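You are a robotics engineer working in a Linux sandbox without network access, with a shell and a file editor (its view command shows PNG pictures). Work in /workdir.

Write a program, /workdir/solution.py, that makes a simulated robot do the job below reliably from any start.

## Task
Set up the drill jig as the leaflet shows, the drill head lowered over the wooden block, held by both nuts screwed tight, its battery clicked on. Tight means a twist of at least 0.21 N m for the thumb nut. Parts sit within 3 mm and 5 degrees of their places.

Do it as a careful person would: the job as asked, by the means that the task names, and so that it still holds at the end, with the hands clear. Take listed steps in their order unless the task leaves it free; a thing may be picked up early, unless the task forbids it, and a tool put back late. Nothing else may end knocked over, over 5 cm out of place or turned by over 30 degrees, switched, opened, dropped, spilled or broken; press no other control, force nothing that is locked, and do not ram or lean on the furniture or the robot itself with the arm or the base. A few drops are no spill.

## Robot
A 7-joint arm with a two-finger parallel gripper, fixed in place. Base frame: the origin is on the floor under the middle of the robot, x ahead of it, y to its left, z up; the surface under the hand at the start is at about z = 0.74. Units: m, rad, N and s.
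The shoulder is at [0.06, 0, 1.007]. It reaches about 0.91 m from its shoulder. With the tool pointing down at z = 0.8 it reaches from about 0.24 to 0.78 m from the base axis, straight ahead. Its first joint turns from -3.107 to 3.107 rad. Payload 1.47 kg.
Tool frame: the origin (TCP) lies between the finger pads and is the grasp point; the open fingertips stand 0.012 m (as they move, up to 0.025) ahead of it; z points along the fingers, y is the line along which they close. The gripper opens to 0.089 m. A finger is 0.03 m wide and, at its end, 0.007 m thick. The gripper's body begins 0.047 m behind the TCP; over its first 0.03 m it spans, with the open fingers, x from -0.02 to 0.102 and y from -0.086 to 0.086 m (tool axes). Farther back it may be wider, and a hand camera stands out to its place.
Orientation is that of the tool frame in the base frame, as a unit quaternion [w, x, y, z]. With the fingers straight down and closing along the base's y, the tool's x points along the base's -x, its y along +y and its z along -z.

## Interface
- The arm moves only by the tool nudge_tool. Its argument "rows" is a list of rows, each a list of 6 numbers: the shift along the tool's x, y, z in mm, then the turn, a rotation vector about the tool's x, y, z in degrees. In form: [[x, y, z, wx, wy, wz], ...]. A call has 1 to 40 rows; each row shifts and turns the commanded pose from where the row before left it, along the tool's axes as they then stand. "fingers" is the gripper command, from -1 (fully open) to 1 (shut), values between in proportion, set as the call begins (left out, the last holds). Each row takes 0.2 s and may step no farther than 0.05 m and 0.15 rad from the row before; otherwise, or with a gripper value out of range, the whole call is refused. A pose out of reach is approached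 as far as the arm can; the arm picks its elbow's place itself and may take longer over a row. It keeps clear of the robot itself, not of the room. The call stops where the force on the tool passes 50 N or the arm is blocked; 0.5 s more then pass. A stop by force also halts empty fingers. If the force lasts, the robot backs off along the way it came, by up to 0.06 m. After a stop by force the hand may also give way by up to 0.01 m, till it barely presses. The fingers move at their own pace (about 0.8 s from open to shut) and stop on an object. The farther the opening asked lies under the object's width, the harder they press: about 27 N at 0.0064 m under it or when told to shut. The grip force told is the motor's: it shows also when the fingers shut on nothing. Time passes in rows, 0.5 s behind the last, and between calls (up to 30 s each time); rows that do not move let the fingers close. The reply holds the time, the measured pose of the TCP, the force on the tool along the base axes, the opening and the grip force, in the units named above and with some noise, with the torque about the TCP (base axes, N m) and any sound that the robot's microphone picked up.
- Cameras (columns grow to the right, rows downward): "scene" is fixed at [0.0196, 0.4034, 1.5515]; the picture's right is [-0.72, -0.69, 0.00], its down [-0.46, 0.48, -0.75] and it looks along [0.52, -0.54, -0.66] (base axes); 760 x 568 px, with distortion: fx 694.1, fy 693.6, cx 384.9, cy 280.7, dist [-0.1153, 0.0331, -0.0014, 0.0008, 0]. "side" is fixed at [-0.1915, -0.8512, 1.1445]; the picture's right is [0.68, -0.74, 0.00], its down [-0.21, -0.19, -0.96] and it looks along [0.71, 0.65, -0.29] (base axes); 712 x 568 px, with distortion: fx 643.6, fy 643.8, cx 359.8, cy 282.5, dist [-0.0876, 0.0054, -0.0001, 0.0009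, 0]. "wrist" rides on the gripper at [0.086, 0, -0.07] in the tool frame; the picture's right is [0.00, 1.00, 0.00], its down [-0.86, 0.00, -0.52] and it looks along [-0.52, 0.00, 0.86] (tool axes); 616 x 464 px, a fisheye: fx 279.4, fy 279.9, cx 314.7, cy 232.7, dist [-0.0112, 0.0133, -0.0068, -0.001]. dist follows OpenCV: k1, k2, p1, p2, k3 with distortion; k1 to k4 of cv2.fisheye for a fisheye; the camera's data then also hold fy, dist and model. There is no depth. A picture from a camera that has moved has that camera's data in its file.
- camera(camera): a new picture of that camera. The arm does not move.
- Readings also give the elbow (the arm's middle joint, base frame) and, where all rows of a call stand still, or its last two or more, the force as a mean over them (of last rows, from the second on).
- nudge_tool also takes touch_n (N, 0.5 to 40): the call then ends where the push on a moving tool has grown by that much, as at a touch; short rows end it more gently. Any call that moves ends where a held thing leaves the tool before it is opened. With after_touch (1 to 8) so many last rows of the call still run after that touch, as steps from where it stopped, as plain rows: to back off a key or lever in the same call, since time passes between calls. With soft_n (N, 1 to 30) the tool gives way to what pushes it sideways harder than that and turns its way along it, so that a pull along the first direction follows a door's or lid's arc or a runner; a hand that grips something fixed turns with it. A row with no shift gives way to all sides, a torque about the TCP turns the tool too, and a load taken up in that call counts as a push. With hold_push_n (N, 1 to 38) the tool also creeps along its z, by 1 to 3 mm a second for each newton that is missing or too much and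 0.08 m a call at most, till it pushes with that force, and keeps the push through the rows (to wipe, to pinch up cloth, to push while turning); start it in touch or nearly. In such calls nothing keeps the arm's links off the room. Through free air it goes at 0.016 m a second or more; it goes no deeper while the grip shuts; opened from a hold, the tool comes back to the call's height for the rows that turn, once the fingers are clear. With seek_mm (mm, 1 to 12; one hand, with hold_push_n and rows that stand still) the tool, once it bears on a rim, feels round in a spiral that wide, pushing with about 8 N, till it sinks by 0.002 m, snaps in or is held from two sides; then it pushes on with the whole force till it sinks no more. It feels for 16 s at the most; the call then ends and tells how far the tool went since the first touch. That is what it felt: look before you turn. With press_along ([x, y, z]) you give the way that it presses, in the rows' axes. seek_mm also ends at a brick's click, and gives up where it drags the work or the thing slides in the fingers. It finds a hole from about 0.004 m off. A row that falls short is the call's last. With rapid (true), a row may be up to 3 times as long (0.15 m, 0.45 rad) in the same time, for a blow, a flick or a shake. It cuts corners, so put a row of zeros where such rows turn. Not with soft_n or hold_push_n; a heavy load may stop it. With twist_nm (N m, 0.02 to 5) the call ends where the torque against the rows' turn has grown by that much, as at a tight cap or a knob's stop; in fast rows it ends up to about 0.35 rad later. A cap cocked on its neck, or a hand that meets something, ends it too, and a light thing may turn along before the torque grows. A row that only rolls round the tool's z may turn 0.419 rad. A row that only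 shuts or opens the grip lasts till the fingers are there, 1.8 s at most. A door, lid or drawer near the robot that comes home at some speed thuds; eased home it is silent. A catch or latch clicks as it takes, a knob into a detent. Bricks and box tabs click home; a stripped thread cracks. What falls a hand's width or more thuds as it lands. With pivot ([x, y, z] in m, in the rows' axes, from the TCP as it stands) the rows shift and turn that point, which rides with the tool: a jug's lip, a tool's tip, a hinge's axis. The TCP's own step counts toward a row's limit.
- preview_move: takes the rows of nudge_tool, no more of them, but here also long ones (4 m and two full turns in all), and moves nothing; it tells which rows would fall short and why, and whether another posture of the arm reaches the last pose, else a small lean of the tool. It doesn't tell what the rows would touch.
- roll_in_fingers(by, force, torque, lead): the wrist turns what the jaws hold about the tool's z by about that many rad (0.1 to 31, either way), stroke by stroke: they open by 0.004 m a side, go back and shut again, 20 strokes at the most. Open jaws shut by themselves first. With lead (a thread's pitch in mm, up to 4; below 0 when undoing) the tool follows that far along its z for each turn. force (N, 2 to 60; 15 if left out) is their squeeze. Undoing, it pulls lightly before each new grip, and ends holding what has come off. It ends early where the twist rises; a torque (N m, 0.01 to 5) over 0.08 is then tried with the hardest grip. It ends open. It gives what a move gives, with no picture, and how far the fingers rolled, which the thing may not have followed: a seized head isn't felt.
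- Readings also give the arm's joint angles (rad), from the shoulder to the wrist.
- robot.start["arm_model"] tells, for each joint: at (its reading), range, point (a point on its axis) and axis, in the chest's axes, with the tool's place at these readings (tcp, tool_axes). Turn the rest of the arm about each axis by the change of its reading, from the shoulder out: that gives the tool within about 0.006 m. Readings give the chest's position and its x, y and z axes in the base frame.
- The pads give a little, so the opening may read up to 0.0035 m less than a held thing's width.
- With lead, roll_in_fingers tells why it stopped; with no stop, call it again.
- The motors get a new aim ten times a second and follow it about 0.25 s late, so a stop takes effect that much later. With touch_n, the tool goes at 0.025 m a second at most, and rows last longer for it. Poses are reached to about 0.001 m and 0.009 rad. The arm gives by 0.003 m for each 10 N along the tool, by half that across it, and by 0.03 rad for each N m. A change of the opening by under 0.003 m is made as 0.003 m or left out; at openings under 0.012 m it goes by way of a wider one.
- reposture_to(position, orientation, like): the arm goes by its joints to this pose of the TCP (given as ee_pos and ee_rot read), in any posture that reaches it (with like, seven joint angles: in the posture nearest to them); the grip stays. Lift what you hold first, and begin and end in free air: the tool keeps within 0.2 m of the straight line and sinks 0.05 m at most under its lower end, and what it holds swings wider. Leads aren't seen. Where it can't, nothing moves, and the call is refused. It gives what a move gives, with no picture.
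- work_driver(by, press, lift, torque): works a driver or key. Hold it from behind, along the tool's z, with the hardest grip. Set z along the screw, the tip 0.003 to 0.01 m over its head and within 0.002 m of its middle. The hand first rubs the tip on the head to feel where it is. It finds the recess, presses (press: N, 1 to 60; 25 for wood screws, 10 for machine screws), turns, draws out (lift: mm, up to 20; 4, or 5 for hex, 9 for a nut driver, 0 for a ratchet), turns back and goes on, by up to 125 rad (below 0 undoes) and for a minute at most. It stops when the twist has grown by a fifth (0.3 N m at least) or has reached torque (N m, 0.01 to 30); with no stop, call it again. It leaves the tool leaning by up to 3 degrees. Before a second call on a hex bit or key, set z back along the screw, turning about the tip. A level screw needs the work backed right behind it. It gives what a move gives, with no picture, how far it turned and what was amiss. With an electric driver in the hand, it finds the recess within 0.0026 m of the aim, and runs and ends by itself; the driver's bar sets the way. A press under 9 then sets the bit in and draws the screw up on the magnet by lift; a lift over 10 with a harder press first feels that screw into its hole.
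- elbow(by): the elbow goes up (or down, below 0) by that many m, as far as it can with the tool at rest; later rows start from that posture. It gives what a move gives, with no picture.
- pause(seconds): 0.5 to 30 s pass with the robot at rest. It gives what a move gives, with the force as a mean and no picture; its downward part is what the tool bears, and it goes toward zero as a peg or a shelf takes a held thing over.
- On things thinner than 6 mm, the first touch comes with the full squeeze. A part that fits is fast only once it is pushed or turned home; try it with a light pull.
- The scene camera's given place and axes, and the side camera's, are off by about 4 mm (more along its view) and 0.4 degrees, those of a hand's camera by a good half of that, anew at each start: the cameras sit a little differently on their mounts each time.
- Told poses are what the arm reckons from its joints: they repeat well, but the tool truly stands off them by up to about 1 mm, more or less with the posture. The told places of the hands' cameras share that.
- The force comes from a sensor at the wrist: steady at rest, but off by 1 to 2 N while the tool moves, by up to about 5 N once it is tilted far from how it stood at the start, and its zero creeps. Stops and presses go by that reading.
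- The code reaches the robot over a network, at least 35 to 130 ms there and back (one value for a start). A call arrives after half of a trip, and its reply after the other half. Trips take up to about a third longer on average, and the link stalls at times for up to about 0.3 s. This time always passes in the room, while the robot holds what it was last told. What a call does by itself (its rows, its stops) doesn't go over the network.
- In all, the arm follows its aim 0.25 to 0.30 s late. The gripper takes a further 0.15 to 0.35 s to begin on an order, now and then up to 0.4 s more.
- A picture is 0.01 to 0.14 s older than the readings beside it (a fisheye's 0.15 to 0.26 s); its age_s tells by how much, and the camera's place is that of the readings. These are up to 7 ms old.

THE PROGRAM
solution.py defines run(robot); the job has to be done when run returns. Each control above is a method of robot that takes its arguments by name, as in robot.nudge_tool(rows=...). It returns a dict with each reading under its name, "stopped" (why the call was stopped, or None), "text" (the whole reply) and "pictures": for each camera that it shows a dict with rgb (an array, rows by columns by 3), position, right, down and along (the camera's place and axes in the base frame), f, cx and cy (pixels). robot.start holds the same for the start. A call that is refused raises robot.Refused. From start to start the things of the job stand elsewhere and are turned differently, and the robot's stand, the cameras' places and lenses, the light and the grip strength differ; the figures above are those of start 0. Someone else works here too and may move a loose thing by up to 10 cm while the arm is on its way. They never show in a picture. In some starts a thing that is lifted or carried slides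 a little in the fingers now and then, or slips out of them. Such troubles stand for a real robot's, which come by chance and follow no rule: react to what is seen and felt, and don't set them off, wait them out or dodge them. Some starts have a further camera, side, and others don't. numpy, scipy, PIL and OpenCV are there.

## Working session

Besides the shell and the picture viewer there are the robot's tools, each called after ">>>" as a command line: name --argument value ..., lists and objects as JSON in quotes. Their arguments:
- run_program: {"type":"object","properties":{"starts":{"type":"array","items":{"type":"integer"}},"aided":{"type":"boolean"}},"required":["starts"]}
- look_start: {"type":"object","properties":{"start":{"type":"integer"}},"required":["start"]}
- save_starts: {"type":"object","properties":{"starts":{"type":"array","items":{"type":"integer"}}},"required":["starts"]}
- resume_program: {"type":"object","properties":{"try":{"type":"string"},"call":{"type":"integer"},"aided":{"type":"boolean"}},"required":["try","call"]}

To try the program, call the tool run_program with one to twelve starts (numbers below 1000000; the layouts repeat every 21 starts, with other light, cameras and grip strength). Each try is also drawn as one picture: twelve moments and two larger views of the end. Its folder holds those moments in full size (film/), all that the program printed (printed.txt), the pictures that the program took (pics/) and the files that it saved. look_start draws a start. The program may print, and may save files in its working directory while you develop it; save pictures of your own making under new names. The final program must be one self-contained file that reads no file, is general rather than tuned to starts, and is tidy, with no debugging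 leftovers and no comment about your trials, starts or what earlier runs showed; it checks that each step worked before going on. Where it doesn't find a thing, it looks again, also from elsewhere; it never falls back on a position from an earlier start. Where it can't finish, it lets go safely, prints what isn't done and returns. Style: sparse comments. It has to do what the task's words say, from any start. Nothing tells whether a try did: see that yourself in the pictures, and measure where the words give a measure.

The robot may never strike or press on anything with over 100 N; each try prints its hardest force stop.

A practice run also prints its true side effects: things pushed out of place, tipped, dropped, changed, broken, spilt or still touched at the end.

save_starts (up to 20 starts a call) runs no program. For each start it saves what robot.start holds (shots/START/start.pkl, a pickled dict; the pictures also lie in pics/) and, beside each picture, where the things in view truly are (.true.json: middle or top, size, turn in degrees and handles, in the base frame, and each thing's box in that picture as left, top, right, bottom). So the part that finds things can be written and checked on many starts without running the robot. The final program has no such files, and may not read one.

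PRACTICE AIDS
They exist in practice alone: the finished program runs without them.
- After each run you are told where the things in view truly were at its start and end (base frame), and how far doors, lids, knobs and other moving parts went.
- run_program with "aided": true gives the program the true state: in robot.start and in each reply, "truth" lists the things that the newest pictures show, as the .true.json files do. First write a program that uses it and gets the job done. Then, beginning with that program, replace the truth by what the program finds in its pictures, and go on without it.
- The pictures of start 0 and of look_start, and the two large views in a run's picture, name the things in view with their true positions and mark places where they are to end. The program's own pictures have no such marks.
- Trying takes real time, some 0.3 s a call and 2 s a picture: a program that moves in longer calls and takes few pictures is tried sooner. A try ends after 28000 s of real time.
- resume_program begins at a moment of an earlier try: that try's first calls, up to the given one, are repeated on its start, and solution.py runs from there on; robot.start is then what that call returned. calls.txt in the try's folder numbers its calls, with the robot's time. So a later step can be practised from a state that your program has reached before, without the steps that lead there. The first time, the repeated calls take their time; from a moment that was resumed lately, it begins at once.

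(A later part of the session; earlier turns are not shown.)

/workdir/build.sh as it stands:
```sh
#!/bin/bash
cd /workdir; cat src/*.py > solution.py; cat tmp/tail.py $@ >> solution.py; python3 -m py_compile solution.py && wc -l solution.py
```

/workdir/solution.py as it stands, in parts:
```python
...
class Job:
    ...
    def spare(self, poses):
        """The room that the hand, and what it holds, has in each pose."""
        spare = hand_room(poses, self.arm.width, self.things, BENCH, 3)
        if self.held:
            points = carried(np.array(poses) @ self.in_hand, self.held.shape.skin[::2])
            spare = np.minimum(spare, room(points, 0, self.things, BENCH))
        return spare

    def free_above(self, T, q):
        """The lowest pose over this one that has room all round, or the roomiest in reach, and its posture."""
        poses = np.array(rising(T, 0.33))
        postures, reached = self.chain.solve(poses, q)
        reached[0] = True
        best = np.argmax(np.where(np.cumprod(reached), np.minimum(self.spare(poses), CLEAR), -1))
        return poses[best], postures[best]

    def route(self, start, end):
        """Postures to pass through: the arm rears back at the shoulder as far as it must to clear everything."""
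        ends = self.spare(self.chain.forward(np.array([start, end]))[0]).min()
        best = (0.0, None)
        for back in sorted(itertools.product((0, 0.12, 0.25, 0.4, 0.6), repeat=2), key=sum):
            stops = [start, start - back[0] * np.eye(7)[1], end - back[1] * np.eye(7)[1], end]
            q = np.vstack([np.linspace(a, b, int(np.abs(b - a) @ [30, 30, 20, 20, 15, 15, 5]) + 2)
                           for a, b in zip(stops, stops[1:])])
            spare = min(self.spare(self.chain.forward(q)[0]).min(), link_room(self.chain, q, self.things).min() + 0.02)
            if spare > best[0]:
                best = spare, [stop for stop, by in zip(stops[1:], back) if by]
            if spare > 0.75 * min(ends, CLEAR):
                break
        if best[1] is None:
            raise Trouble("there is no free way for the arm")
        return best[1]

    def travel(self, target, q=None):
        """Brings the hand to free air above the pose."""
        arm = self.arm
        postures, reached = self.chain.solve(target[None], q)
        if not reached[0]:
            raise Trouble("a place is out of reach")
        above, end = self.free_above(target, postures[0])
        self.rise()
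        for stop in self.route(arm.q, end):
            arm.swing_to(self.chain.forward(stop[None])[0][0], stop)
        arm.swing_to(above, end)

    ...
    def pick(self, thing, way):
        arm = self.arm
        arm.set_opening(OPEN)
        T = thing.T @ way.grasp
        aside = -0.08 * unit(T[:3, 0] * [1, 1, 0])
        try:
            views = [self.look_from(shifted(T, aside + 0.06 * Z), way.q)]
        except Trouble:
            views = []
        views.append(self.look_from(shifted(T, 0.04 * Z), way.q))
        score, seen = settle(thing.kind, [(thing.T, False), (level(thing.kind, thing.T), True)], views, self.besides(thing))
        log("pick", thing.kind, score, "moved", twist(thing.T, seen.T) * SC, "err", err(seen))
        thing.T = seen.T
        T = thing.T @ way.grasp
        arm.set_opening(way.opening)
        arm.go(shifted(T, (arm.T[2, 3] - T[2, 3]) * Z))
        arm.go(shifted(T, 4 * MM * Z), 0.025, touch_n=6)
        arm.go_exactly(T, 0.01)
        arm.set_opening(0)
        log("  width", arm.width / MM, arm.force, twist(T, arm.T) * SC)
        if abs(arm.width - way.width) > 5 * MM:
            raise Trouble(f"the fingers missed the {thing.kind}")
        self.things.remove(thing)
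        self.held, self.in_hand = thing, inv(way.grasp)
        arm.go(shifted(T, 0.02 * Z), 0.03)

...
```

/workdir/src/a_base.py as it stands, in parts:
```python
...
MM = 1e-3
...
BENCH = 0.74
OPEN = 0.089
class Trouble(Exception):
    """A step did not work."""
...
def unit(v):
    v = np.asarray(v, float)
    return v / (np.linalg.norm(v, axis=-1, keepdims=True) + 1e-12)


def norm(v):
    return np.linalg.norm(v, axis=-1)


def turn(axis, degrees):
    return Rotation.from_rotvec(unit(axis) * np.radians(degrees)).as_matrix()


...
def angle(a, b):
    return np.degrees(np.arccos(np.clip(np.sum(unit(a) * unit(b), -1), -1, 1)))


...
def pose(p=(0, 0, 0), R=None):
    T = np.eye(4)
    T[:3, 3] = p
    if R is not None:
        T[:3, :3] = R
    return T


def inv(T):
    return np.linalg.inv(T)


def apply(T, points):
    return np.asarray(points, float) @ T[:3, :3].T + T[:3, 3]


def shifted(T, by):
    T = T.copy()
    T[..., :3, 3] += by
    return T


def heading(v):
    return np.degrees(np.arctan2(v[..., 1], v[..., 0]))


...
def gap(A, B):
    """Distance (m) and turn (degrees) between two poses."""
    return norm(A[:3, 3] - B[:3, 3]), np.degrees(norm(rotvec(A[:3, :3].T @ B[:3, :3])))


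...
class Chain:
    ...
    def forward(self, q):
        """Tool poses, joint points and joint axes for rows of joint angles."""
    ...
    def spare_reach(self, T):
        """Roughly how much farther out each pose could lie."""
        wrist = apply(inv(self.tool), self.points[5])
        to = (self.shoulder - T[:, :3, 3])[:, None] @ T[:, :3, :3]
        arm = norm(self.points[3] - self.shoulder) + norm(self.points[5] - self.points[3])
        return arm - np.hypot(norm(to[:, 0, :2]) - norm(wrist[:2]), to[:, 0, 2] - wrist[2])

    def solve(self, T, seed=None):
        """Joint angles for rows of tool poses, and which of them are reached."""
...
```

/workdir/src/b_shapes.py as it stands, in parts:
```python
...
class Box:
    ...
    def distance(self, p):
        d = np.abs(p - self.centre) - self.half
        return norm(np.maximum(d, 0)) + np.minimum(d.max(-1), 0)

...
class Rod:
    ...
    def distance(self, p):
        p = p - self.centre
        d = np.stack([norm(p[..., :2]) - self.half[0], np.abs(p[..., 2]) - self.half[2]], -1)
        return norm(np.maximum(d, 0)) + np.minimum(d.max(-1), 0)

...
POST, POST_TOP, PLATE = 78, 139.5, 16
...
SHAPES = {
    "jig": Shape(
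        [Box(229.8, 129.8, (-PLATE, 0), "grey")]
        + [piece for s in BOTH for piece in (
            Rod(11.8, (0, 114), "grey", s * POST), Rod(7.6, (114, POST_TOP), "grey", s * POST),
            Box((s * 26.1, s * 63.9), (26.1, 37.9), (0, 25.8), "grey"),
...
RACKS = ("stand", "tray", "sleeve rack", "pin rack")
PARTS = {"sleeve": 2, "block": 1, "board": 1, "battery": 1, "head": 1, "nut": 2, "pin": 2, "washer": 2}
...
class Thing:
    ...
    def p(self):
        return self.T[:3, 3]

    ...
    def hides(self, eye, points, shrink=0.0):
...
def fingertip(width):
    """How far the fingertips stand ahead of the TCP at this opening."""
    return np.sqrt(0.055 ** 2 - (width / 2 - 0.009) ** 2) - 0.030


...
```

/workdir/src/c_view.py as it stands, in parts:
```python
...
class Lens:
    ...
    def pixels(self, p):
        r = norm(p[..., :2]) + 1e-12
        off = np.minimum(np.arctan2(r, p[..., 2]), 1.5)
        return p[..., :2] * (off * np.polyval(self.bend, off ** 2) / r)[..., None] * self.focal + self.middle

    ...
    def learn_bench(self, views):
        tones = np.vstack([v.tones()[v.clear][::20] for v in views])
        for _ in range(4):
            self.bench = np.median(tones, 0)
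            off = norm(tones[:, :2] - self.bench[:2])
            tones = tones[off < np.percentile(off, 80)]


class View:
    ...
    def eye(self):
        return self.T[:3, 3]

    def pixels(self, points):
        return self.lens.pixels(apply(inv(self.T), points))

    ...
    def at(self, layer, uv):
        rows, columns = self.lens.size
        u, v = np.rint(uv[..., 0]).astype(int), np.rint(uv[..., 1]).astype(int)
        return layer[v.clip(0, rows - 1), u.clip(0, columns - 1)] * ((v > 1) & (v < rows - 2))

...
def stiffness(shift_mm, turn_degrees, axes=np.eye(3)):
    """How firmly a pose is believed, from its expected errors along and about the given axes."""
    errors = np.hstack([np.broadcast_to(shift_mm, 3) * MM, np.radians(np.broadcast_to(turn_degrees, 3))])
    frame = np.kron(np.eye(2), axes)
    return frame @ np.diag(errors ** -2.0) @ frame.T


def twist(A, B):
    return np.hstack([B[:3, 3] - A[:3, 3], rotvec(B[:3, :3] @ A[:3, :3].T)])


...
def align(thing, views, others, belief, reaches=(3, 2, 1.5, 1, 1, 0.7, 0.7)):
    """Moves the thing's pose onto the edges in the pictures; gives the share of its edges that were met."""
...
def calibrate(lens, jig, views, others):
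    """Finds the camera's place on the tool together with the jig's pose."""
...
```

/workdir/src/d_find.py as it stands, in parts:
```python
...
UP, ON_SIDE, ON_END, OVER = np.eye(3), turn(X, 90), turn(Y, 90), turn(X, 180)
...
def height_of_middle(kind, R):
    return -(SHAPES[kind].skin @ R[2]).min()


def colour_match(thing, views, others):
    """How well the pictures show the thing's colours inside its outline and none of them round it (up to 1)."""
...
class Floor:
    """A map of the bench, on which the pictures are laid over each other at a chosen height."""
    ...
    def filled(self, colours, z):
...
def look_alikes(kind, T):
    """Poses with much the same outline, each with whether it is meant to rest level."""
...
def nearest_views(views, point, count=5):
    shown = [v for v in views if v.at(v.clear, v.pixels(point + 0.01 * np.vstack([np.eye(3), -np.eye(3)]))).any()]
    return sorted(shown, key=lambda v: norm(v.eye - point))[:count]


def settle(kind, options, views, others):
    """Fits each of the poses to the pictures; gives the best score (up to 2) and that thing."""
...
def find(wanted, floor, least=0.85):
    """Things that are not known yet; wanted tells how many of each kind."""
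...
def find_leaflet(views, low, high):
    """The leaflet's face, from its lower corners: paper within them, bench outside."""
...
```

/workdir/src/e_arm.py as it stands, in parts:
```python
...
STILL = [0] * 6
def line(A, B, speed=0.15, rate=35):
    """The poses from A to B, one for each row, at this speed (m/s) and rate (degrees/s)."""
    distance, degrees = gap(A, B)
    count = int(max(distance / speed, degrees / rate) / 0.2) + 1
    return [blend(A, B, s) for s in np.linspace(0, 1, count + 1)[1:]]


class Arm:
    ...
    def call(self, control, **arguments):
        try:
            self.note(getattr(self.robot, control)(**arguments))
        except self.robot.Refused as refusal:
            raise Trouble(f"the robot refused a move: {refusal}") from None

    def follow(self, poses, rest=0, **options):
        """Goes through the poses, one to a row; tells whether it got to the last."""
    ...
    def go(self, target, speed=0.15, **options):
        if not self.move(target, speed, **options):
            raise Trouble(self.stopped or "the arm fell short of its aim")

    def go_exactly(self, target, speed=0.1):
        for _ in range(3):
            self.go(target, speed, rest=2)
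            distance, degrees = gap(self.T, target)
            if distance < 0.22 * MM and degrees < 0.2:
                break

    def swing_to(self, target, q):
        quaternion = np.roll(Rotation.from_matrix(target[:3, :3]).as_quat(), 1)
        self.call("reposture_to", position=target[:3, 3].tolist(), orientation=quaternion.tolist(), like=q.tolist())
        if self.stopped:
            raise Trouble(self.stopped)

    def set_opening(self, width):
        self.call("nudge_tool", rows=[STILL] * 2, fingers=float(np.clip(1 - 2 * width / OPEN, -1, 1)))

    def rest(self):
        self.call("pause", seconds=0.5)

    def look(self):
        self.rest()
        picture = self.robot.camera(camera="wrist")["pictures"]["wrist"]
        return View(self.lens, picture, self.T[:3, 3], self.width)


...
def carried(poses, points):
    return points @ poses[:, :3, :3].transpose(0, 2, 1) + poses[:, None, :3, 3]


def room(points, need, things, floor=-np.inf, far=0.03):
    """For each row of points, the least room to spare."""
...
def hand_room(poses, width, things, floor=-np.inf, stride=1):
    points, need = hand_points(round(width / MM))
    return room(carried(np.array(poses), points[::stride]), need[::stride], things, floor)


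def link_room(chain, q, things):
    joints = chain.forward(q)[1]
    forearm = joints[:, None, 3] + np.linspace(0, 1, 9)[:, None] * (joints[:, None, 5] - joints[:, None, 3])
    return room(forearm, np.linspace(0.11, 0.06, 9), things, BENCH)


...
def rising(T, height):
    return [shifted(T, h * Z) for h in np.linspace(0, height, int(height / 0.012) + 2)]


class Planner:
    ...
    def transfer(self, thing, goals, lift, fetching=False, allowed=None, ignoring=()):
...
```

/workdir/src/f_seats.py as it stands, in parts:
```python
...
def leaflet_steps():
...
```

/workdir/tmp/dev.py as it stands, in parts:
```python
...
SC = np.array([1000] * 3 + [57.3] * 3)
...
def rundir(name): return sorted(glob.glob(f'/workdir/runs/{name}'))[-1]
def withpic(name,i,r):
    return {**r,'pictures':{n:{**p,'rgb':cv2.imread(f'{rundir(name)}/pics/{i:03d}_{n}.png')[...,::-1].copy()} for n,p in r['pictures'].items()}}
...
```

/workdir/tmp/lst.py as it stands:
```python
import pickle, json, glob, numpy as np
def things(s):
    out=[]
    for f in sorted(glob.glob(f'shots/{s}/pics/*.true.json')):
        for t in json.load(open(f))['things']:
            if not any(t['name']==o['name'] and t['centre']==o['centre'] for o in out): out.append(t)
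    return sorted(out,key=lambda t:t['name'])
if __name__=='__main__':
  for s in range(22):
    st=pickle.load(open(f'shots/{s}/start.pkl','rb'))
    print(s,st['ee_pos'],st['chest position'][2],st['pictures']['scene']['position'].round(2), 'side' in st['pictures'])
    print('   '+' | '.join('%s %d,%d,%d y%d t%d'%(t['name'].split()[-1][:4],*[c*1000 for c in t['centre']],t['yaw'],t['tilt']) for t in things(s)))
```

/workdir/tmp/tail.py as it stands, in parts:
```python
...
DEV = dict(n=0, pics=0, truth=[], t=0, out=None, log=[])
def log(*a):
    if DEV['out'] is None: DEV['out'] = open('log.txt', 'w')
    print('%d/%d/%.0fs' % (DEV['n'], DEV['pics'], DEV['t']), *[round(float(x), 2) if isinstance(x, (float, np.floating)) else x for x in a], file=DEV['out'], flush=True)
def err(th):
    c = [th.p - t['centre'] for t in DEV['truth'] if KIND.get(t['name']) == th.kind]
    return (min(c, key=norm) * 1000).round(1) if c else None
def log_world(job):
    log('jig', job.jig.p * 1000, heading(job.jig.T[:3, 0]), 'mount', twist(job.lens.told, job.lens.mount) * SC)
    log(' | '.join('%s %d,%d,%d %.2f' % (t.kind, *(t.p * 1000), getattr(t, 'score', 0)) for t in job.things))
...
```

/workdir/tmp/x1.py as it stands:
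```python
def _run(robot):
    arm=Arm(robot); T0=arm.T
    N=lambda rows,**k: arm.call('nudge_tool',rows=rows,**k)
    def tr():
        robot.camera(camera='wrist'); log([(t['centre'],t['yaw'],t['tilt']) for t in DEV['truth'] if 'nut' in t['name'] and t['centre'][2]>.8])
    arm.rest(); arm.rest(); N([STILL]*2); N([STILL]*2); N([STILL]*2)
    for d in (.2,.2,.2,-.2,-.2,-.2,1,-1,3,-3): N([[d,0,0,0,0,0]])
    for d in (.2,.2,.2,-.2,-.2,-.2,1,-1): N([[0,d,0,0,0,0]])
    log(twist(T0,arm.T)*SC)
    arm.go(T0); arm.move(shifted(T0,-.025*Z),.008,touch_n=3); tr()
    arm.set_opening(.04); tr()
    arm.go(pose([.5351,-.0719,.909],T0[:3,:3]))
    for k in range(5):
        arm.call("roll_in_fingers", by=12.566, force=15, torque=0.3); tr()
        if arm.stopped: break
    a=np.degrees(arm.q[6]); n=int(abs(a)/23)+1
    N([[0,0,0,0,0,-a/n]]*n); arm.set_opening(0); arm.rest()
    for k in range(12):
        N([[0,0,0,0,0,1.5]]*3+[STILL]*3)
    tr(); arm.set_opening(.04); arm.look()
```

View /workdir/tmp/a.png

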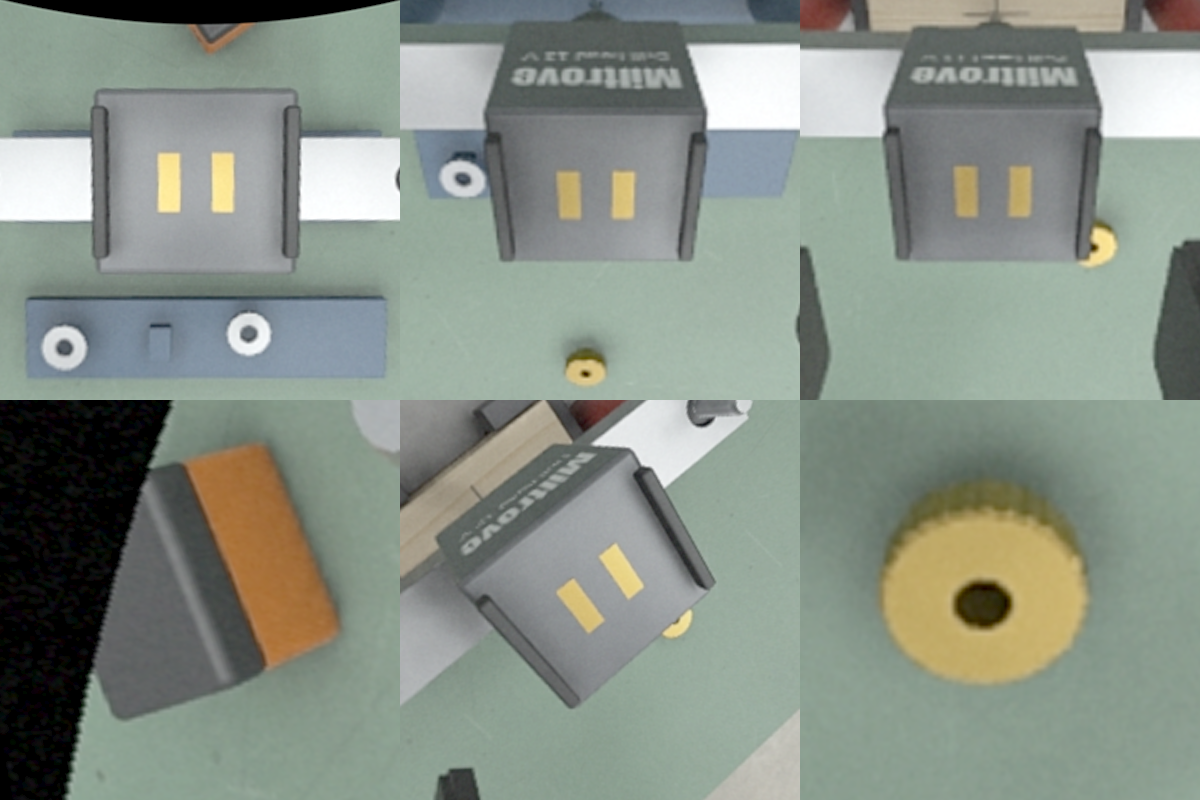

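```bash
cd /workdir && sed -i 's/183.6/189.6/' src/f_seats.py && python3 - <<'E'
s=open('tmp/dev.py').read()
a=s.index('def withpic'); b=s.index('STD=')
s=s[:a]+'''def withpic(name,k,r):
    f=sorted(glob.glob(rundir(name)+'/pics/*_wrist.png'),key=lambda f:int(os.path.basename(f).split('_')[0]))[k]
    return {**r,'pictures':{'wrist':{**r['pictures']['wrist'],'rgb':cv2.imread(f)[...,::-1].copy()}}}
'''+s[b:]
open('tmp/dev.py','w').write(s)
E
cat > tmp/sub.py <<'E'
def sub(f,*pairs):
    f=__import__('glob').glob(f'/workdir/src/{f}*.py')[0] if len(f)==1 else f
    s=open(f).read()
    for a,b in pairs:
        assert s.count(a)==1,(f,s.count(a),a)
        s=s.replace(a,b)
    open(f,'w').write(s)
def cut(f,start,end,new):
    """replace from start marker up to (not including) end marker"""
    f=__import__('glob').glob(f'/workdir/src/{f}*.py')[0] if len(f)==1 else f
    s=open(f).read(); assert s.count(start)==1,(f,s.count(start),start)
    a=s.index(start); b=s.index(end,a+len(start)) if end else len(s)
    open(f,'w').write(s[:a]+new+s[b:])
E
cat > src/g_job.py <<'E'


# ---------------------------------------------------------------- getting about and keeping track

DOWN = np.diag([1.0, -1, -1])
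AREA = np.array([0.16, -0.84]), np.array([0.96, 0.6])
CLEAR = 0.024


class Workplace:
    """What is known of the things on the bench, and the moves and looks that keep it up to date."""

    def __init__(self, robot):
        self.arm = Arm(robot)
        self.chain, self.lens = self.arm.chain, self.arm.lens
        self.things, self.jig, self.bare = [], None, None
        self.held, self.grasp = None, None

    def besides(self, thing):
        return [t for t in self.things if t is not thing]

    def loose(self, kinds=PARTS):
        return [t for t in self.things if t.kind in kinds and not t.fitted]

    def missing(self, kind):
        return PARTS[kind] - sum(t.kind == kind for t in self.things + [self.held] if t)

    def bearing(self, point):
        return heading(point[:2] - self.chain.shoulder[:2])

    def spare(self, poses):
        """The room that the hand, and what it holds, has in each pose."""
        spare = hand_room(poses, self.arm.width, self.things, BENCH, 3)
        if self.held:
            points = carried(np.array(poses) @ inv(self.grasp), self.held.shape.skin[::2])
            spare = np.minimum(spare, room(points, 0, self.things, BENCH))
        return spare

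    def free_above(self, T, q):
        """The lowest pose over this one that has room all round, or the roomiest in reach, and its posture."""
        poses = np.array(rising(T, 0.33))
        postures, reached = self.chain.solve(poses, q)
        reached[0] = True
        best = np.argmax(np.where(np.cumprod(reached), np.minimum(self.spare(poses), CLEAR), -1))
        return poses[best], postures[best]

    def route(self, start, end):
        """Postures to pass through: the arm rears back at the shoulder as far as it must to clear everything."""
        ends = self.spare(self.chain.forward(np.array([start, end]))[0]).min()
        best = (0.0, None)
        for back in sorted(itertools.product((0, 0.12, 0.25, 0.4, 0.6), repeat=2), key=sum):
            stops = [start, start - back[0] * np.eye(7)[1], end - back[1] * np.eye(7)[1], end]
            q = np.vstack([np.linspace(a, b, int(np.abs(b - a) @ [30, 30, 20, 20, 15, 15, 5]) + 2)
                           for a, b in zip(stops, stops[1:])])
            spare = min(self.spare(self.chain.forward(q)[0]).min(), link_room(self.chain, q, self.things).min() + 0.02)
            if spare > best[0]:
                best = spare, [stop for stop, by in zip(stops[1:], back) if by]
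            if spare > 0.75 * min(ends, CLEAR):
                break
        if best[1] is None:
            raise Trouble("there is no free way for the arm")
        return best[1]

    def rise(self):
        above = self.free_above(self.arm.T, self.arm.q)[0]
        if gap(above, self.arm.T)[0] > MM:
            self.arm.go(above)

    def travel(self, target, q=None):
        """Brings the hand to free air above the pose."""
        postures, reached = self.chain.solve(target[None], q)
        if not reached[0]:
            raise Trouble("a place is out of reach")
        above, end = self.free_above(target, postures[0])
        self.rise()
        for stop in self.route(self.arm.q, end):
            self.arm.swing_to(self.chain.forward(stop[None])[0][0], stop)
        self.arm.swing_to(above, end)

    def look_down(self, spot, height):
        """A view from over the spot, or from as near it as the arm reaches."""
        R = turn(Z, self.bearing(spot)) @ turn(Y, -28) @ DOWN
        T = pose(np.append(spot[:2], BENCH + height) - R @ self.lens.mount[:3, 3], R)
        poses = np.array([shifted(T, by * unit(R[:, 0] * [1, 1, 0])) for by in sorted(np.arange(-0.4, 0.3, 0.02), key=abs)])
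        q, reached = self.chain.solve(poses)
        best = np.argmax(reached & (self.chain.spare_reach(poses) > 0.03))
        self.travel(poses[best], q[best])
        return self.arm.look()

    def look_round(self, spot, height, distance, bearings):
        return [self.look_down(spot + turn(Z, self.bearing(spot) + b) @ X * distance, height) for b in bearings]

    def look_everywhere(self, again):
        """Views of all the bench in reach; the second time they are taken from other places."""
        rings = [(0.62, (-48, -16, 16)), (0.4, (40, -10, -60))] if again else [(0.45, (-55, -15, 35)), (0.7, (22, -10, -42))]
        return [self.look_down(self.chain.shoulder + turn(Z, b) @ X * radius, 0.35)
                for radius, bearings in rings for b in bearings]

    def survey(self):
        views = []
        for again in (False, True):
            views += self.look_everywhere(again)
            self.lens.learn_bench(views)
            self.things += find({"jig": 1}, Floor(views, [], *AREA, 4 * MM))
            if self.things:
                break
        else:
            raise Trouble("the jig is not to be seen")
        self.jig = self.things[0]
        self.jig.T[2, 3] = BENCH + PLATE * MM
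        self.things += filter(None, [find_leaflet(views, np.array([0.6, -0.5]), np.array([1.15, 0.5]))])
        close = []
        for yaw in (-135, -45, 45, 135):
            R = turn(Z, self.bearing(self.jig.p) + yaw) @ DOWN
            self.travel(pose(self.jig.p + 0.19 * Z - 0.02 * R[:, 0], R))
            close.append(self.arm.look())
        calibrate(self.lens, self.jig, close + nearest_views(views, self.jig.p, 2), [])
        views += close
        tall = find({"head": 1, "sleeve": 2}, Floor(views, self.things, *AREA, 3 * MM), 0.6)
        self.things += find(dict.fromkeys(RACKS, 1), Floor(views, self.things + tall, *AREA, 3 * MM), 0.6)
        self.search(views, *AREA)
        self.bare = bare_bench(Floor(views, [], *AREA, 0.01), self.things)
        log_world(self)

    def search(self, views, low, high):
        for kind in filter(self.missing, PARTS):
            floor = Floor(views, self.things, low, high, (2 if SHAPES[kind].radius < 0.04 else 3) * MM)
            found = find({kind: self.missing(kind)}, floor)
            log("search", kind, [(t.p * 1000, round(float(t.score), 2), err(t)) for t in found]) if self.bare is not None else 0
            self.things += found

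    def recheck(self, views, spot):
        """Forgets loose things that these views show to be gone, and seeks what is missing round the spot."""
        for thing in self.loose():
            if is_gone(thing, views, self.besides(thing)):
                log("GONE", thing.kind, thing.p * 1000, err(thing))
                self.things.remove(thing)
        self.search(views, spot[:2] - 0.25, spot[:2] + 0.25)

    def inspect(self, thing):
        """Looks closely at a loose thing from both sides; tells whether it is still there."""
        views = self.look_round(thing.p, thing.p[2] - BENCH + 0.19, 0.07, (100, -100))
        self.recheck(views, thing.p)
        if thing in self.things:
            score, seen = settle(thing.kind, look_alikes(thing.kind, thing.T), views, self.besides(thing))
            log("inspect", thing.kind, score, twist(thing.T, seen.T) * SC, "err", err(seen))
            if score > 0.7:
                thing.T = resting(seen)
                return views
            self.things.remove(thing)
        return []

    def seek_lost(self, kind, spot):
        """Looks for a part that has gone: near the spot first, then everywhere."""
        wanted = self.missing(kind)
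        if wanted and spot is not None:
            self.recheck(self.look_round(spot, 0.3, 0.1, (180, 60, -60)), spot)
        views = []
        for again in (False, True):
            if wanted and self.missing(kind) >= wanted:
                views += self.look_everywhere(again)
                self.search(views, *AREA)


# ---------------------------------------------------------------- the job

TIGHT = 0.33


class Job(Workplace):
    def __init__(self, robot):
        super().__init__(robot)
        self.planner = Planner(self.chain, self.things)
        self.seats = leaflet_steps()

    def free_goals(self, thing):
        """Sets of poses in which the part would lie handy on free bench, the best spot first."""
        spots, clearance = self.bare
        for other in self.besides(thing):
            clearance = np.minimum(clearance, other.distance(spots, 0.3) - 0.3 * other.shape.high[2])
        reach = norm(spots[:, :2] - self.chain.shoulder[:2])
        worth = np.minimum(clearance, thing.shape.radius + 0.06) - np.abs(reach - 0.4) / 3 - norm(spots - thing.p) / 12
        rests = [ON_SIDE, ON_SIDE.T] if thing.kind == "head" else [UP]
        for _ in range(3):
            spot = spots[np.argmax(worth)]
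            worth = np.where(norm(spots - spot) < 0.08, -1, worth)
            yield np.array([pose(spot + height_of_middle(thing.kind, R) * Z, turn(Z, yaw) @ R)
                            for R in rests for yaw in range(0, 360, 15)])

    def plan(self, thing, seat):
        """A transfer to the seat, or else to a handier place; tells which."""
        for release in seat.releases:
            way = self.planner.transfer(thing, seat.goals(self.jig, release), seat.entry + 0.02, allowed=seat.allows)
            if way:
                return way, True
        for goals in self.free_goals(thing):
            way = self.planner.transfer(thing, goals, 0.06, fetching=True)
            if way:
                return way, False
        raise Trouble(f"there is no way to take hold of the {thing.kind}")

    def check_grip(self, way):
        if self.arm.width < way.width - 5 * MM:
            raise Trouble(f"the {self.held.kind} slipped out of the fingers")

    def pick(self, thing, way, views):
        arm = self.arm
        self.travel(shifted(thing.T @ way.grasp, 0.03 * Z), way.q)
        view = arm.look()
        self.recheck([view], thing.p)
        if thing not in self.things:
            raise Trouble(f"the {thing.kind} has moved")
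        was = thing.T
        met = align(thing, [view], self.besides(thing), stiffness((2, 2, 0.2), (0.2, 0.2, 3)))
        log("pick", thing.kind, "lean %.0f pitch %.0f" % (angle((was @ way.grasp)[:3, 2], -Z), angle(way.grasp[:3, 2], -Z)), met, twist(was, thing.T) * SC, "err", err(thing))
        if gap(was, thing.T)[0] > 3 * MM:
            raise Trouble(f"the {thing.kind} has moved")
        T = thing.T @ way.grasp
        arm.set_opening(way.opening)
        arm.go(shifted(T, (arm.T[2, 3] - T[2, 3] - 0.01) * Z))
        arm.follow(line(arm.T, shifted(T, 4 * MM * Z), 0.025) + line(shifted(T, 4 * MM * Z), T, 0.008), touch_n=5)
        if gap(arm.T, T)[0] > 2.5 * MM:
            raise Trouble(f"the fingers met something on their way to the {thing.kind}")
        arm.set_opening(0)
        log("  width", arm.width / MM, arm.force, twist(T, arm.T) * SC)
        if abs(arm.width - way.width) > 4 * MM:
            arm.set_opening(way.opening)
            raise Trouble(f"the fingers missed the {thing.kind}")
        self.things.remove(thing)
        self.held, self.grasp = thing, way.grasp @ pose((inv(T) @ arm.T)[:3, 3] * [1, 0, 1])
        self.measure()
        arm.go(shifted(T, 0.02 * Z), 0.03)

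    def measure(self):
        view = self.arm.look()
        R = self.arm.T[:3, :3]
        self.held.T = was = self.arm.T @ inv(self.grasp)
        e0 = err(self.held)
        a = align(self.held, [view], self.things, stiffness((3, 0.3, 3), (0.5, 5, 0.5), R), (6, 4, 3, 2, 1.5, 1, 1, 0.7))
        log("  held", a, np.kron(np.eye(2), R.T) @ twist(was, self.held.T) * SC, "prior err", e0, "err", err(self.held))

    def lower(self, target, slow_at, seek):
        """Lowers the held part to its place, feeling its way where it catches."""
        arm = self.arm
        caught = np.inf
        for _ in range(8):
            height, poses = arm.T[2, 3] - target[2, 3], []
            while height > 0:
                height -= (1.6 if np.abs(height - np.array(slow_at)).min() < 7 * MM else 5) * MM
                poses.append(shifted(target, max(height, 0) * Z))
            arm.follow(poses, touch_n=4)
            height = arm.T[2, 3] - target[2, 3]
            log("  down", (arm.stopped or "")[:40], twist(target, arm.T) * SC, arm.force)
            if height < 2 * MM:
                return True
            if caught - height < 2 * MM:
                if not seek:
                    return False
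                arm.press(8, seek_mm=3)
                log("  SEEK", arm.reply["text"].splitlines()[-2:], twist(target, arm.T) * SC)
                target = shifted(target, (arm.T[:3, 3] - target[:3, 3]) * [1, 1, 0])
                if height - (arm.T[2, 3] - target[2, 3]) < 1.5 * MM:
                    return False
            caught = height
        return False

    def put(self, way, seat):
        arm, thing = self.arm, self.held
        entry = (self.jig.T @ seat.T)[2, 3] + seat.entry - way.goal[2, 3] if seat else 0
        hover = shifted(way.goal @ self.grasp, (entry + 0.015) * Z)
        self.travel(hover, way.goal_q)
        self.check_grip(way)
        self.measure()
        arm.go(hover)
        home = self.lower(way.goal @ self.grasp, (0, entry, entry - 0.026), seat is not None)
        if seat and seat.kind == "battery":
            arm.press(28)
            log("  press", arm.reply["text"].splitlines()[-2:], twist(way.goal @ self.grasp, arm.T) * SC, arm.force)
            for _ in range(6):
                arm.call("nudge_tool", rows=[[*(2 * arm.T[2, :3]), 0, 0, 0], STILL, STILL, STILL])
                log("  pull", twist(way.goal @ self.grasp, arm.T) * SC, arm.force)
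                if arm.force[2] < -6:
                    break
        arm.set_opening(way.release)
        thing.T, self.held = way.goal, None
        self.things.append(thing)
        self.rise()
        return home

    def screw(self, seat):
        arm, nut = self.arm, seat.thing
        over = (self.jig.T @ seat.T)[:3, 3] + (fingertip(0.03) + 4 * MM) * Z
        T = pose(over, self.jig.T[:3, :3] @ DOWN)
        arm.set_opening(0.04)
        self.travel(T)
        arm.go(T, 0.025, touch_n=6)
        for _ in range(5):
            arm.call("roll_in_fingers", by=25, force=15, torque=TIGHT, lead=1.25)
            log("  roll", arm.reply["fingers rolled"], twist(T, arm.T) * SC)
            if arm.stopped:
                break
        self.rise()

    def fit(self, seat):
        arm, spot = self.arm, None
        for _ in range(6):
            if not self.loose([seat.kind]):
                self.seek_lost(seat.kind, spot)
            if not self.loose([seat.kind]):
                raise Trouble(f"no {seat.kind} is to be seen")
            thing = min(self.loose([seat.kind]), key=lambda t: norm(t.p - self.chain.shoulder))
            spot = thing.p
            try:
                arm.set_opening(OPEN)
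                views = self.inspect(thing)
                if not views:
                    continue
                way, final = self.plan(thing, seat)
                log("PLAN", seat.kind, final) if not final else 0
                self.pick(thing, way, views)
                self.put(way, seat if final else None)
            except Trouble as trouble:
                log("TROUBLE", trouble)
                arm.rest()
                if self.held and arm.width > way.width - 5 * MM:
                    raise
                if self.held:
                    self.held, spot = None, arm.T[:3, 3]
                    arm.set_opening(OPEN)
                    self.seek_lost(seat.kind, spot)
                self.rise()
                continue
            if final:
                thing.T, thing.fitted, seat.thing = self.jig.T @ seat.T, True, thing
                if seat.kind == "nut":
                    self.screw(seat)
                view = arm.look()
                was = thing.T
                met = align(thing, [view], self.besides(thing), stiffness((0.5, 0.5, 5), 3))
                log("  seated", met, colour_match(thing, [view], self.besides(thing)), twist(was, thing.T) * SC, "true", -err(Thing(thing.kind, was)) if DEV["truth"] else 0)
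                thing.T = was
                return
        raise Trouble(f"the {seat.kind} would not go into its place")


def run(robot):
    job = Job(robot)
    job.survey()
    for seat in job.seats:
        job.fit(seat)
E
cat >> src/d_find.py <<'E'


def resting(thing):
    """The thing's pose, not under the bench, and right way up if its ends are alike."""
    T = thing.T @ pose(R=OVER) if thing.kind in ("washer", "nut", "sleeve", "board") and thing.T[2, 2] < 0 else thing.T
    return shifted(T, max(BENCH - apply(T, thing.shape.skin)[:, 2].min(), 0) * Z)


def is_gone(thing, views, others):
    """Whether the views show the thing's place well, and the thing not there."""
    skin = apply(thing.T, thing.shape.skin[::4])
    showing = [v for v in views if norm(v.eye - thing.p) < 0.4 and np.mean(
        v.at(v.clear, v.pixels(skin)) & ~np.any([o.hides(v.eye, skin + 6 * MM * unit(v.eye - skin)) for o in others], 0)) > 0.6]
    if not showing:
        return False
    seen = Thing(thing.kind, thing.T)
    edges = align(seen, showing, others, stiffness(0.7, 1.5), (2, 1.5, 1, 1))
    return edges + colour_match(seen, showing, others) < 0.7


def bare_bench(floor, things):
    """Points on the bench, each with its distance from the edge and from anything unknown."""
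    spots = floor.grid + BENCH * Z
    bare = floor.filled(["bench"], BENCH) > 0.25
    for thing in things:
        bare |= thing.distance(spots, 0.05) < 0.04
    return spots[bare], ndimage.distance_transform_edt(np.pad(bare, 1))[1:-1, 1:-1][bare] * floor.pitch
E
python3 - <<'E'
import sys; sys.path.insert(0,'tmp')
from sub import *
cut('e','    def go_exactly','    def swing_to','''    def press(self, force, **options):
        """Pushes straight down."""
        self.call("nudge_tool", rows=[STILL] * 12, hold_push_n=force, press_along=(-self.T[2, :3]).tolist(), **options)

''')
E
./build.sh
```

```text
1456 solution.py
```

>>> run_program --starts '[2,16,19,11]' --aided true

```text
start 2: the program ran to its end; ended at 208 s after 138 calls; force stops 0; side effects: none; picture: runs/012_start2/film.png
truly, at the start (base frame, m): waste board middle [0.77, 0.206, 0.746], turned 110.0 degrees; wooden block middle [0.756, -0.061, 0.749], turned -109.0 degrees; stop pin middle [0.689, -0.281, 0.764], turned 136.0 degrees; depth sleeve middle [0.665, 0.18, 0.797], turned -90.0 degrees; thick washer middle [0.565, -0.386, 0.758], turned -84.0 degrees; stop pin middle [0.506, -0.216, 0.764], turned -46.0 degrees; depth sleeve middle [0.665, 0.12, 0.797], turned -90.0 degrees; thick washer middle [0.569, -0.476, 0.75], turned -96.0 degrees; small drill head middle [0.66, -0.455, 0.827], turned -90.0 degrees; thumb nut middle [0.389, -0.371, 0.748], turned 26.0 degrees; thumb nut middle [0.472, -0.483, 0.748], turned 60.0 degrees; battery pack middle [0.366, -0.472, 0.757], turned -103.0 degrees
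truly, at the end (base frame, m): waste board middle [0.77, 0.206, 0.746], turned 110.0 degrees; wooden block middle [0.756, -0.061, 0.749], turned -109.0 degrees; stop pin middle [0.552, -0.236, 0.768], turned 136.0 degrees; depth sleeve middle [0.665, 0.18, 0.797], turned -90.0 degrees; thick washer middle [0.565, -0.386, 0.758], turned -84.0 degrees; stop pin middle [0.552, -0.165, 0.768], turned 9.0 degrees; depth sleeve middle [0.665, 0.12, 0.797], turned -90.0 degrees; thick washer middle [0.569, -0.476, 0.75], turned -96.0 degrees; small drill head middle [0.66, -0.455, 0.827], turned -90.0 degrees; thumb nut middle [0.389, -0.371, 0.748], turned 26.0 degrees; thumb nut middle [0.472, -0.483, 0.748], turned 60.0 degrees; battery pack middle [0.366, -0.472, 0.757], turned -103.0 degrees; leaflet middle [0.951, 0.11, 0.873], turned -95.0 degrees
EXC <run_path>.Trouble: the board would not go into its place

start 16: the program ran to its end; ended at 91 s after 48 calls; force stops 0; side effects: none; picture: runs/012_start16/film.png
truly, at the start (base frame, m): waste board middle [0.72, -0.139, 0.746], turned 81.0 degrees; wooden block middle [0.339, 0.014, 0.749], turned 12.0 degrees; stop pin middle [0.403, -0.079, 0.764], turned -127.0 degrees; depth sleeve middle [0.615, 0.18, 0.797], turned -90.0 degrees; thick washer middle [0.53, -0.389, 0.756], turned -98.0 degrees; stop pin middle [0.747, 0.132, 0.764], turned -62.0 degrees; depth sleeve middle [0.615, 0.12, 0.797], turned -90.0 degrees; thick washer middle [0.519, -0.469, 0.75], turned -78.0 degrees; small drill head middle [0.61, -0.455, 0.827], turned -90.0 degrees; thumb nut middle [0.309, -0.378, 0.748], turned -180.0 degrees; thumb nut middle [0.361, -0.488, 0.748], turned 95.0 degrees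; battery pack middle [0.331, -0.303, 0.757], turned -75.0 degrees
truly, at the end (base frame, m): waste board middle [0.72, -0.139, 0.746], turned 81.0 degrees; wooden block middle [0.339, 0.014, 0.749], turned 12.0 degrees; stop pin middle [0.403, -0.079, 0.764], turned -127.0 degrees; depth sleeve middle [0.615, 0.18, 0.797], turned -90.0 degrees; thick washer middle [0.53, -0.389, 0.756], turned -98.0 degrees; stop pin middle [0.747, 0.132, 0.764], turned -62.0 degrees; depth sleeve middle [0.615, 0.12, 0.797], turned -90.0 degrees; thick washer middle [0.519, -0.469, 0.75], turned -78.0 degrees; small drill head middle [0.61, -0.455, 0.827], turned -90.0 degrees; thumb nut middle [0.309, -0.378, 0.748], turned -180.0 degrees; thumb nut middle [0.361, -0.488, 0.748], turned 95.0 degrees; battery pack middle [0.331, -0.303, 0.757], turned -75.0 degrees; leaflet middle [0.916, -0.078, 0.873], turned -94.0 degrees
EXC <run_path>.Trouble: the pin would not go into its place

start 19: the program ran to its end; ended at 1285 s after 631 calls; force stops 0; side effects: none; picture: runs/012_start19/film.png
truly, at the start (base frame, m): waste board middle [0.687, -0.273, 0.746], turned -31.0 degrees; wooden block middle [0.514, 0.243, 0.749], turned -99.0 degrees; stop pin middle [0.66, 0.005, 0.764], turned -78.0 degrees; depth sleeve middle [0.615, 0.18, 0.797], turned -90.0 degrees; thick washer middle [0.52, -0.385, 0.758], turned -90.0 degrees; stop pin middle [0.465, 0.018, 0.764], turned -106.0 degrees; depth sleeve middle [0.615, 0.12, 0.797], turned -90.0 degrees; thick washer middle [0.513, -0.453, 0.75], turned -83.0 degrees; small drill head middle [0.61, -0.455, 0.827], turned -90.0 degrees; thumb nut middle [0.413, -0.506, 0.748], turned 18.0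 degrees; thumb nut middle [0.466, -0.561, 0.748], turned -19.0 degrees; battery pack middle [0.434, -0.338, 0.757], turned 28.0 degrees
truly, at the end (base frame, m): waste board middle [0.534, -0.201, 0.762], turned 90.0 degrees; wooden block middle [0.535, -0.2, 0.777], turned 90.0 degrees; stop pin middle [0.502, -0.235, 0.768], turned -106.0 degrees; depth sleeve middle [0.535, -0.278, 0.805], turned -136.0 degrees; thick washer middle [0.535, -0.122, 0.875], turned -105.0 degrees; stop pin middle [0.502, -0.165, 0.768], turned -78.0 degrees; depth sleeve middle [0.535, -0.122, 0.805], turned -121.0 degrees; thick washer middle [0.535, -0.278, 0.875], turned -28.0 degrees; small drill head middle [0.536, -0.199, 0.862], turned -90.0 degrees; thumb nut middle [0.535, -0.122, 0.886], turned 122.0 degrees; thumb nut middle [0.535, -0.278, 0.886], turned -61.0 degrees; battery pack middle [0.536, -0.199, 0.946], turned 90.0 degrees; leaflet middle [0.899, -0.081, 0.873], turned -80.0 degrees
EXC <run_path>.Trouble: the battery would not go into its place

start 11: the program ran to its end; ended at 388 s after 251 calls; force stops 0; side effects: none; picture: runs/012_start11/film.png
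truly, at the start (base frame, m): waste board middle [0.662, 0.049, 0.746], turned 29.0 degrees; wooden block middle [0.488, 0.138, 0.749], turned -46.0 degrees; stop pin middle [0.678, -0.043, 0.764], turned -112.0 degrees; depth sleeve middle [0.615, 0.28, 0.797], turned -90.0 degrees; thick washer middle [0.52, -0.285, 0.758], turned -90.0 degrees; stop pin middle [0.668, 0.218, 0.764], turned -33.0 degrees; depth sleeve middle [0.615, 0.22, 0.797], turned -90.0 degrees; thick washer middle [0.517, -0.383, 0.75], turned -66.0 degrees; small drill head middle [0.7, -0.284, 0.763], turned 12.0 degrees; thumb nut middle [0.521, -0.44, 0.756], turned -108.0 degrees; thumb nut middle [0.451, -0.355, 0.748], turned -117.0 degrees; battery pack middle [0.413, -0.293, 0.757], turned 66.0 degrees
truly, at the end (base frame, m): waste board middle [0.535, -0.101, 0.762], turned -90.0 degrees; wooden block middle [0.535, -0.101, 0.777], turned -90.0 degrees; stop pin middle [0.502, -0.065, 0.768], turned -77.0 degrees; depth sleeve middle [0.535, -0.179, 0.805], turned -127.0 degrees; thick washer middle [0.52, -0.285, 0.758], turned -90.0 degrees; stop pin middle [0.502, -0.135, 0.768], turned -122.0 degrees; depth sleeve middle [0.535, -0.022, 0.805], turned -120.0 degrees; thick washer middle [0.517, -0.383, 0.75], turned -66.0 degrees; small drill head middle [0.535, -0.1, 0.862], turned -90.0 degrees; thumb nut middle [0.521, -0.44, 0.756], turned -108.0 degrees; thumb nut middle [0.451, -0.355, 0.748], turned -117.0 degrees; battery pack middle [0.413, -0.293, 0.757], turned 66.0 degrees
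EXC <run_path>.Trouble: the washer would not go into its place
```

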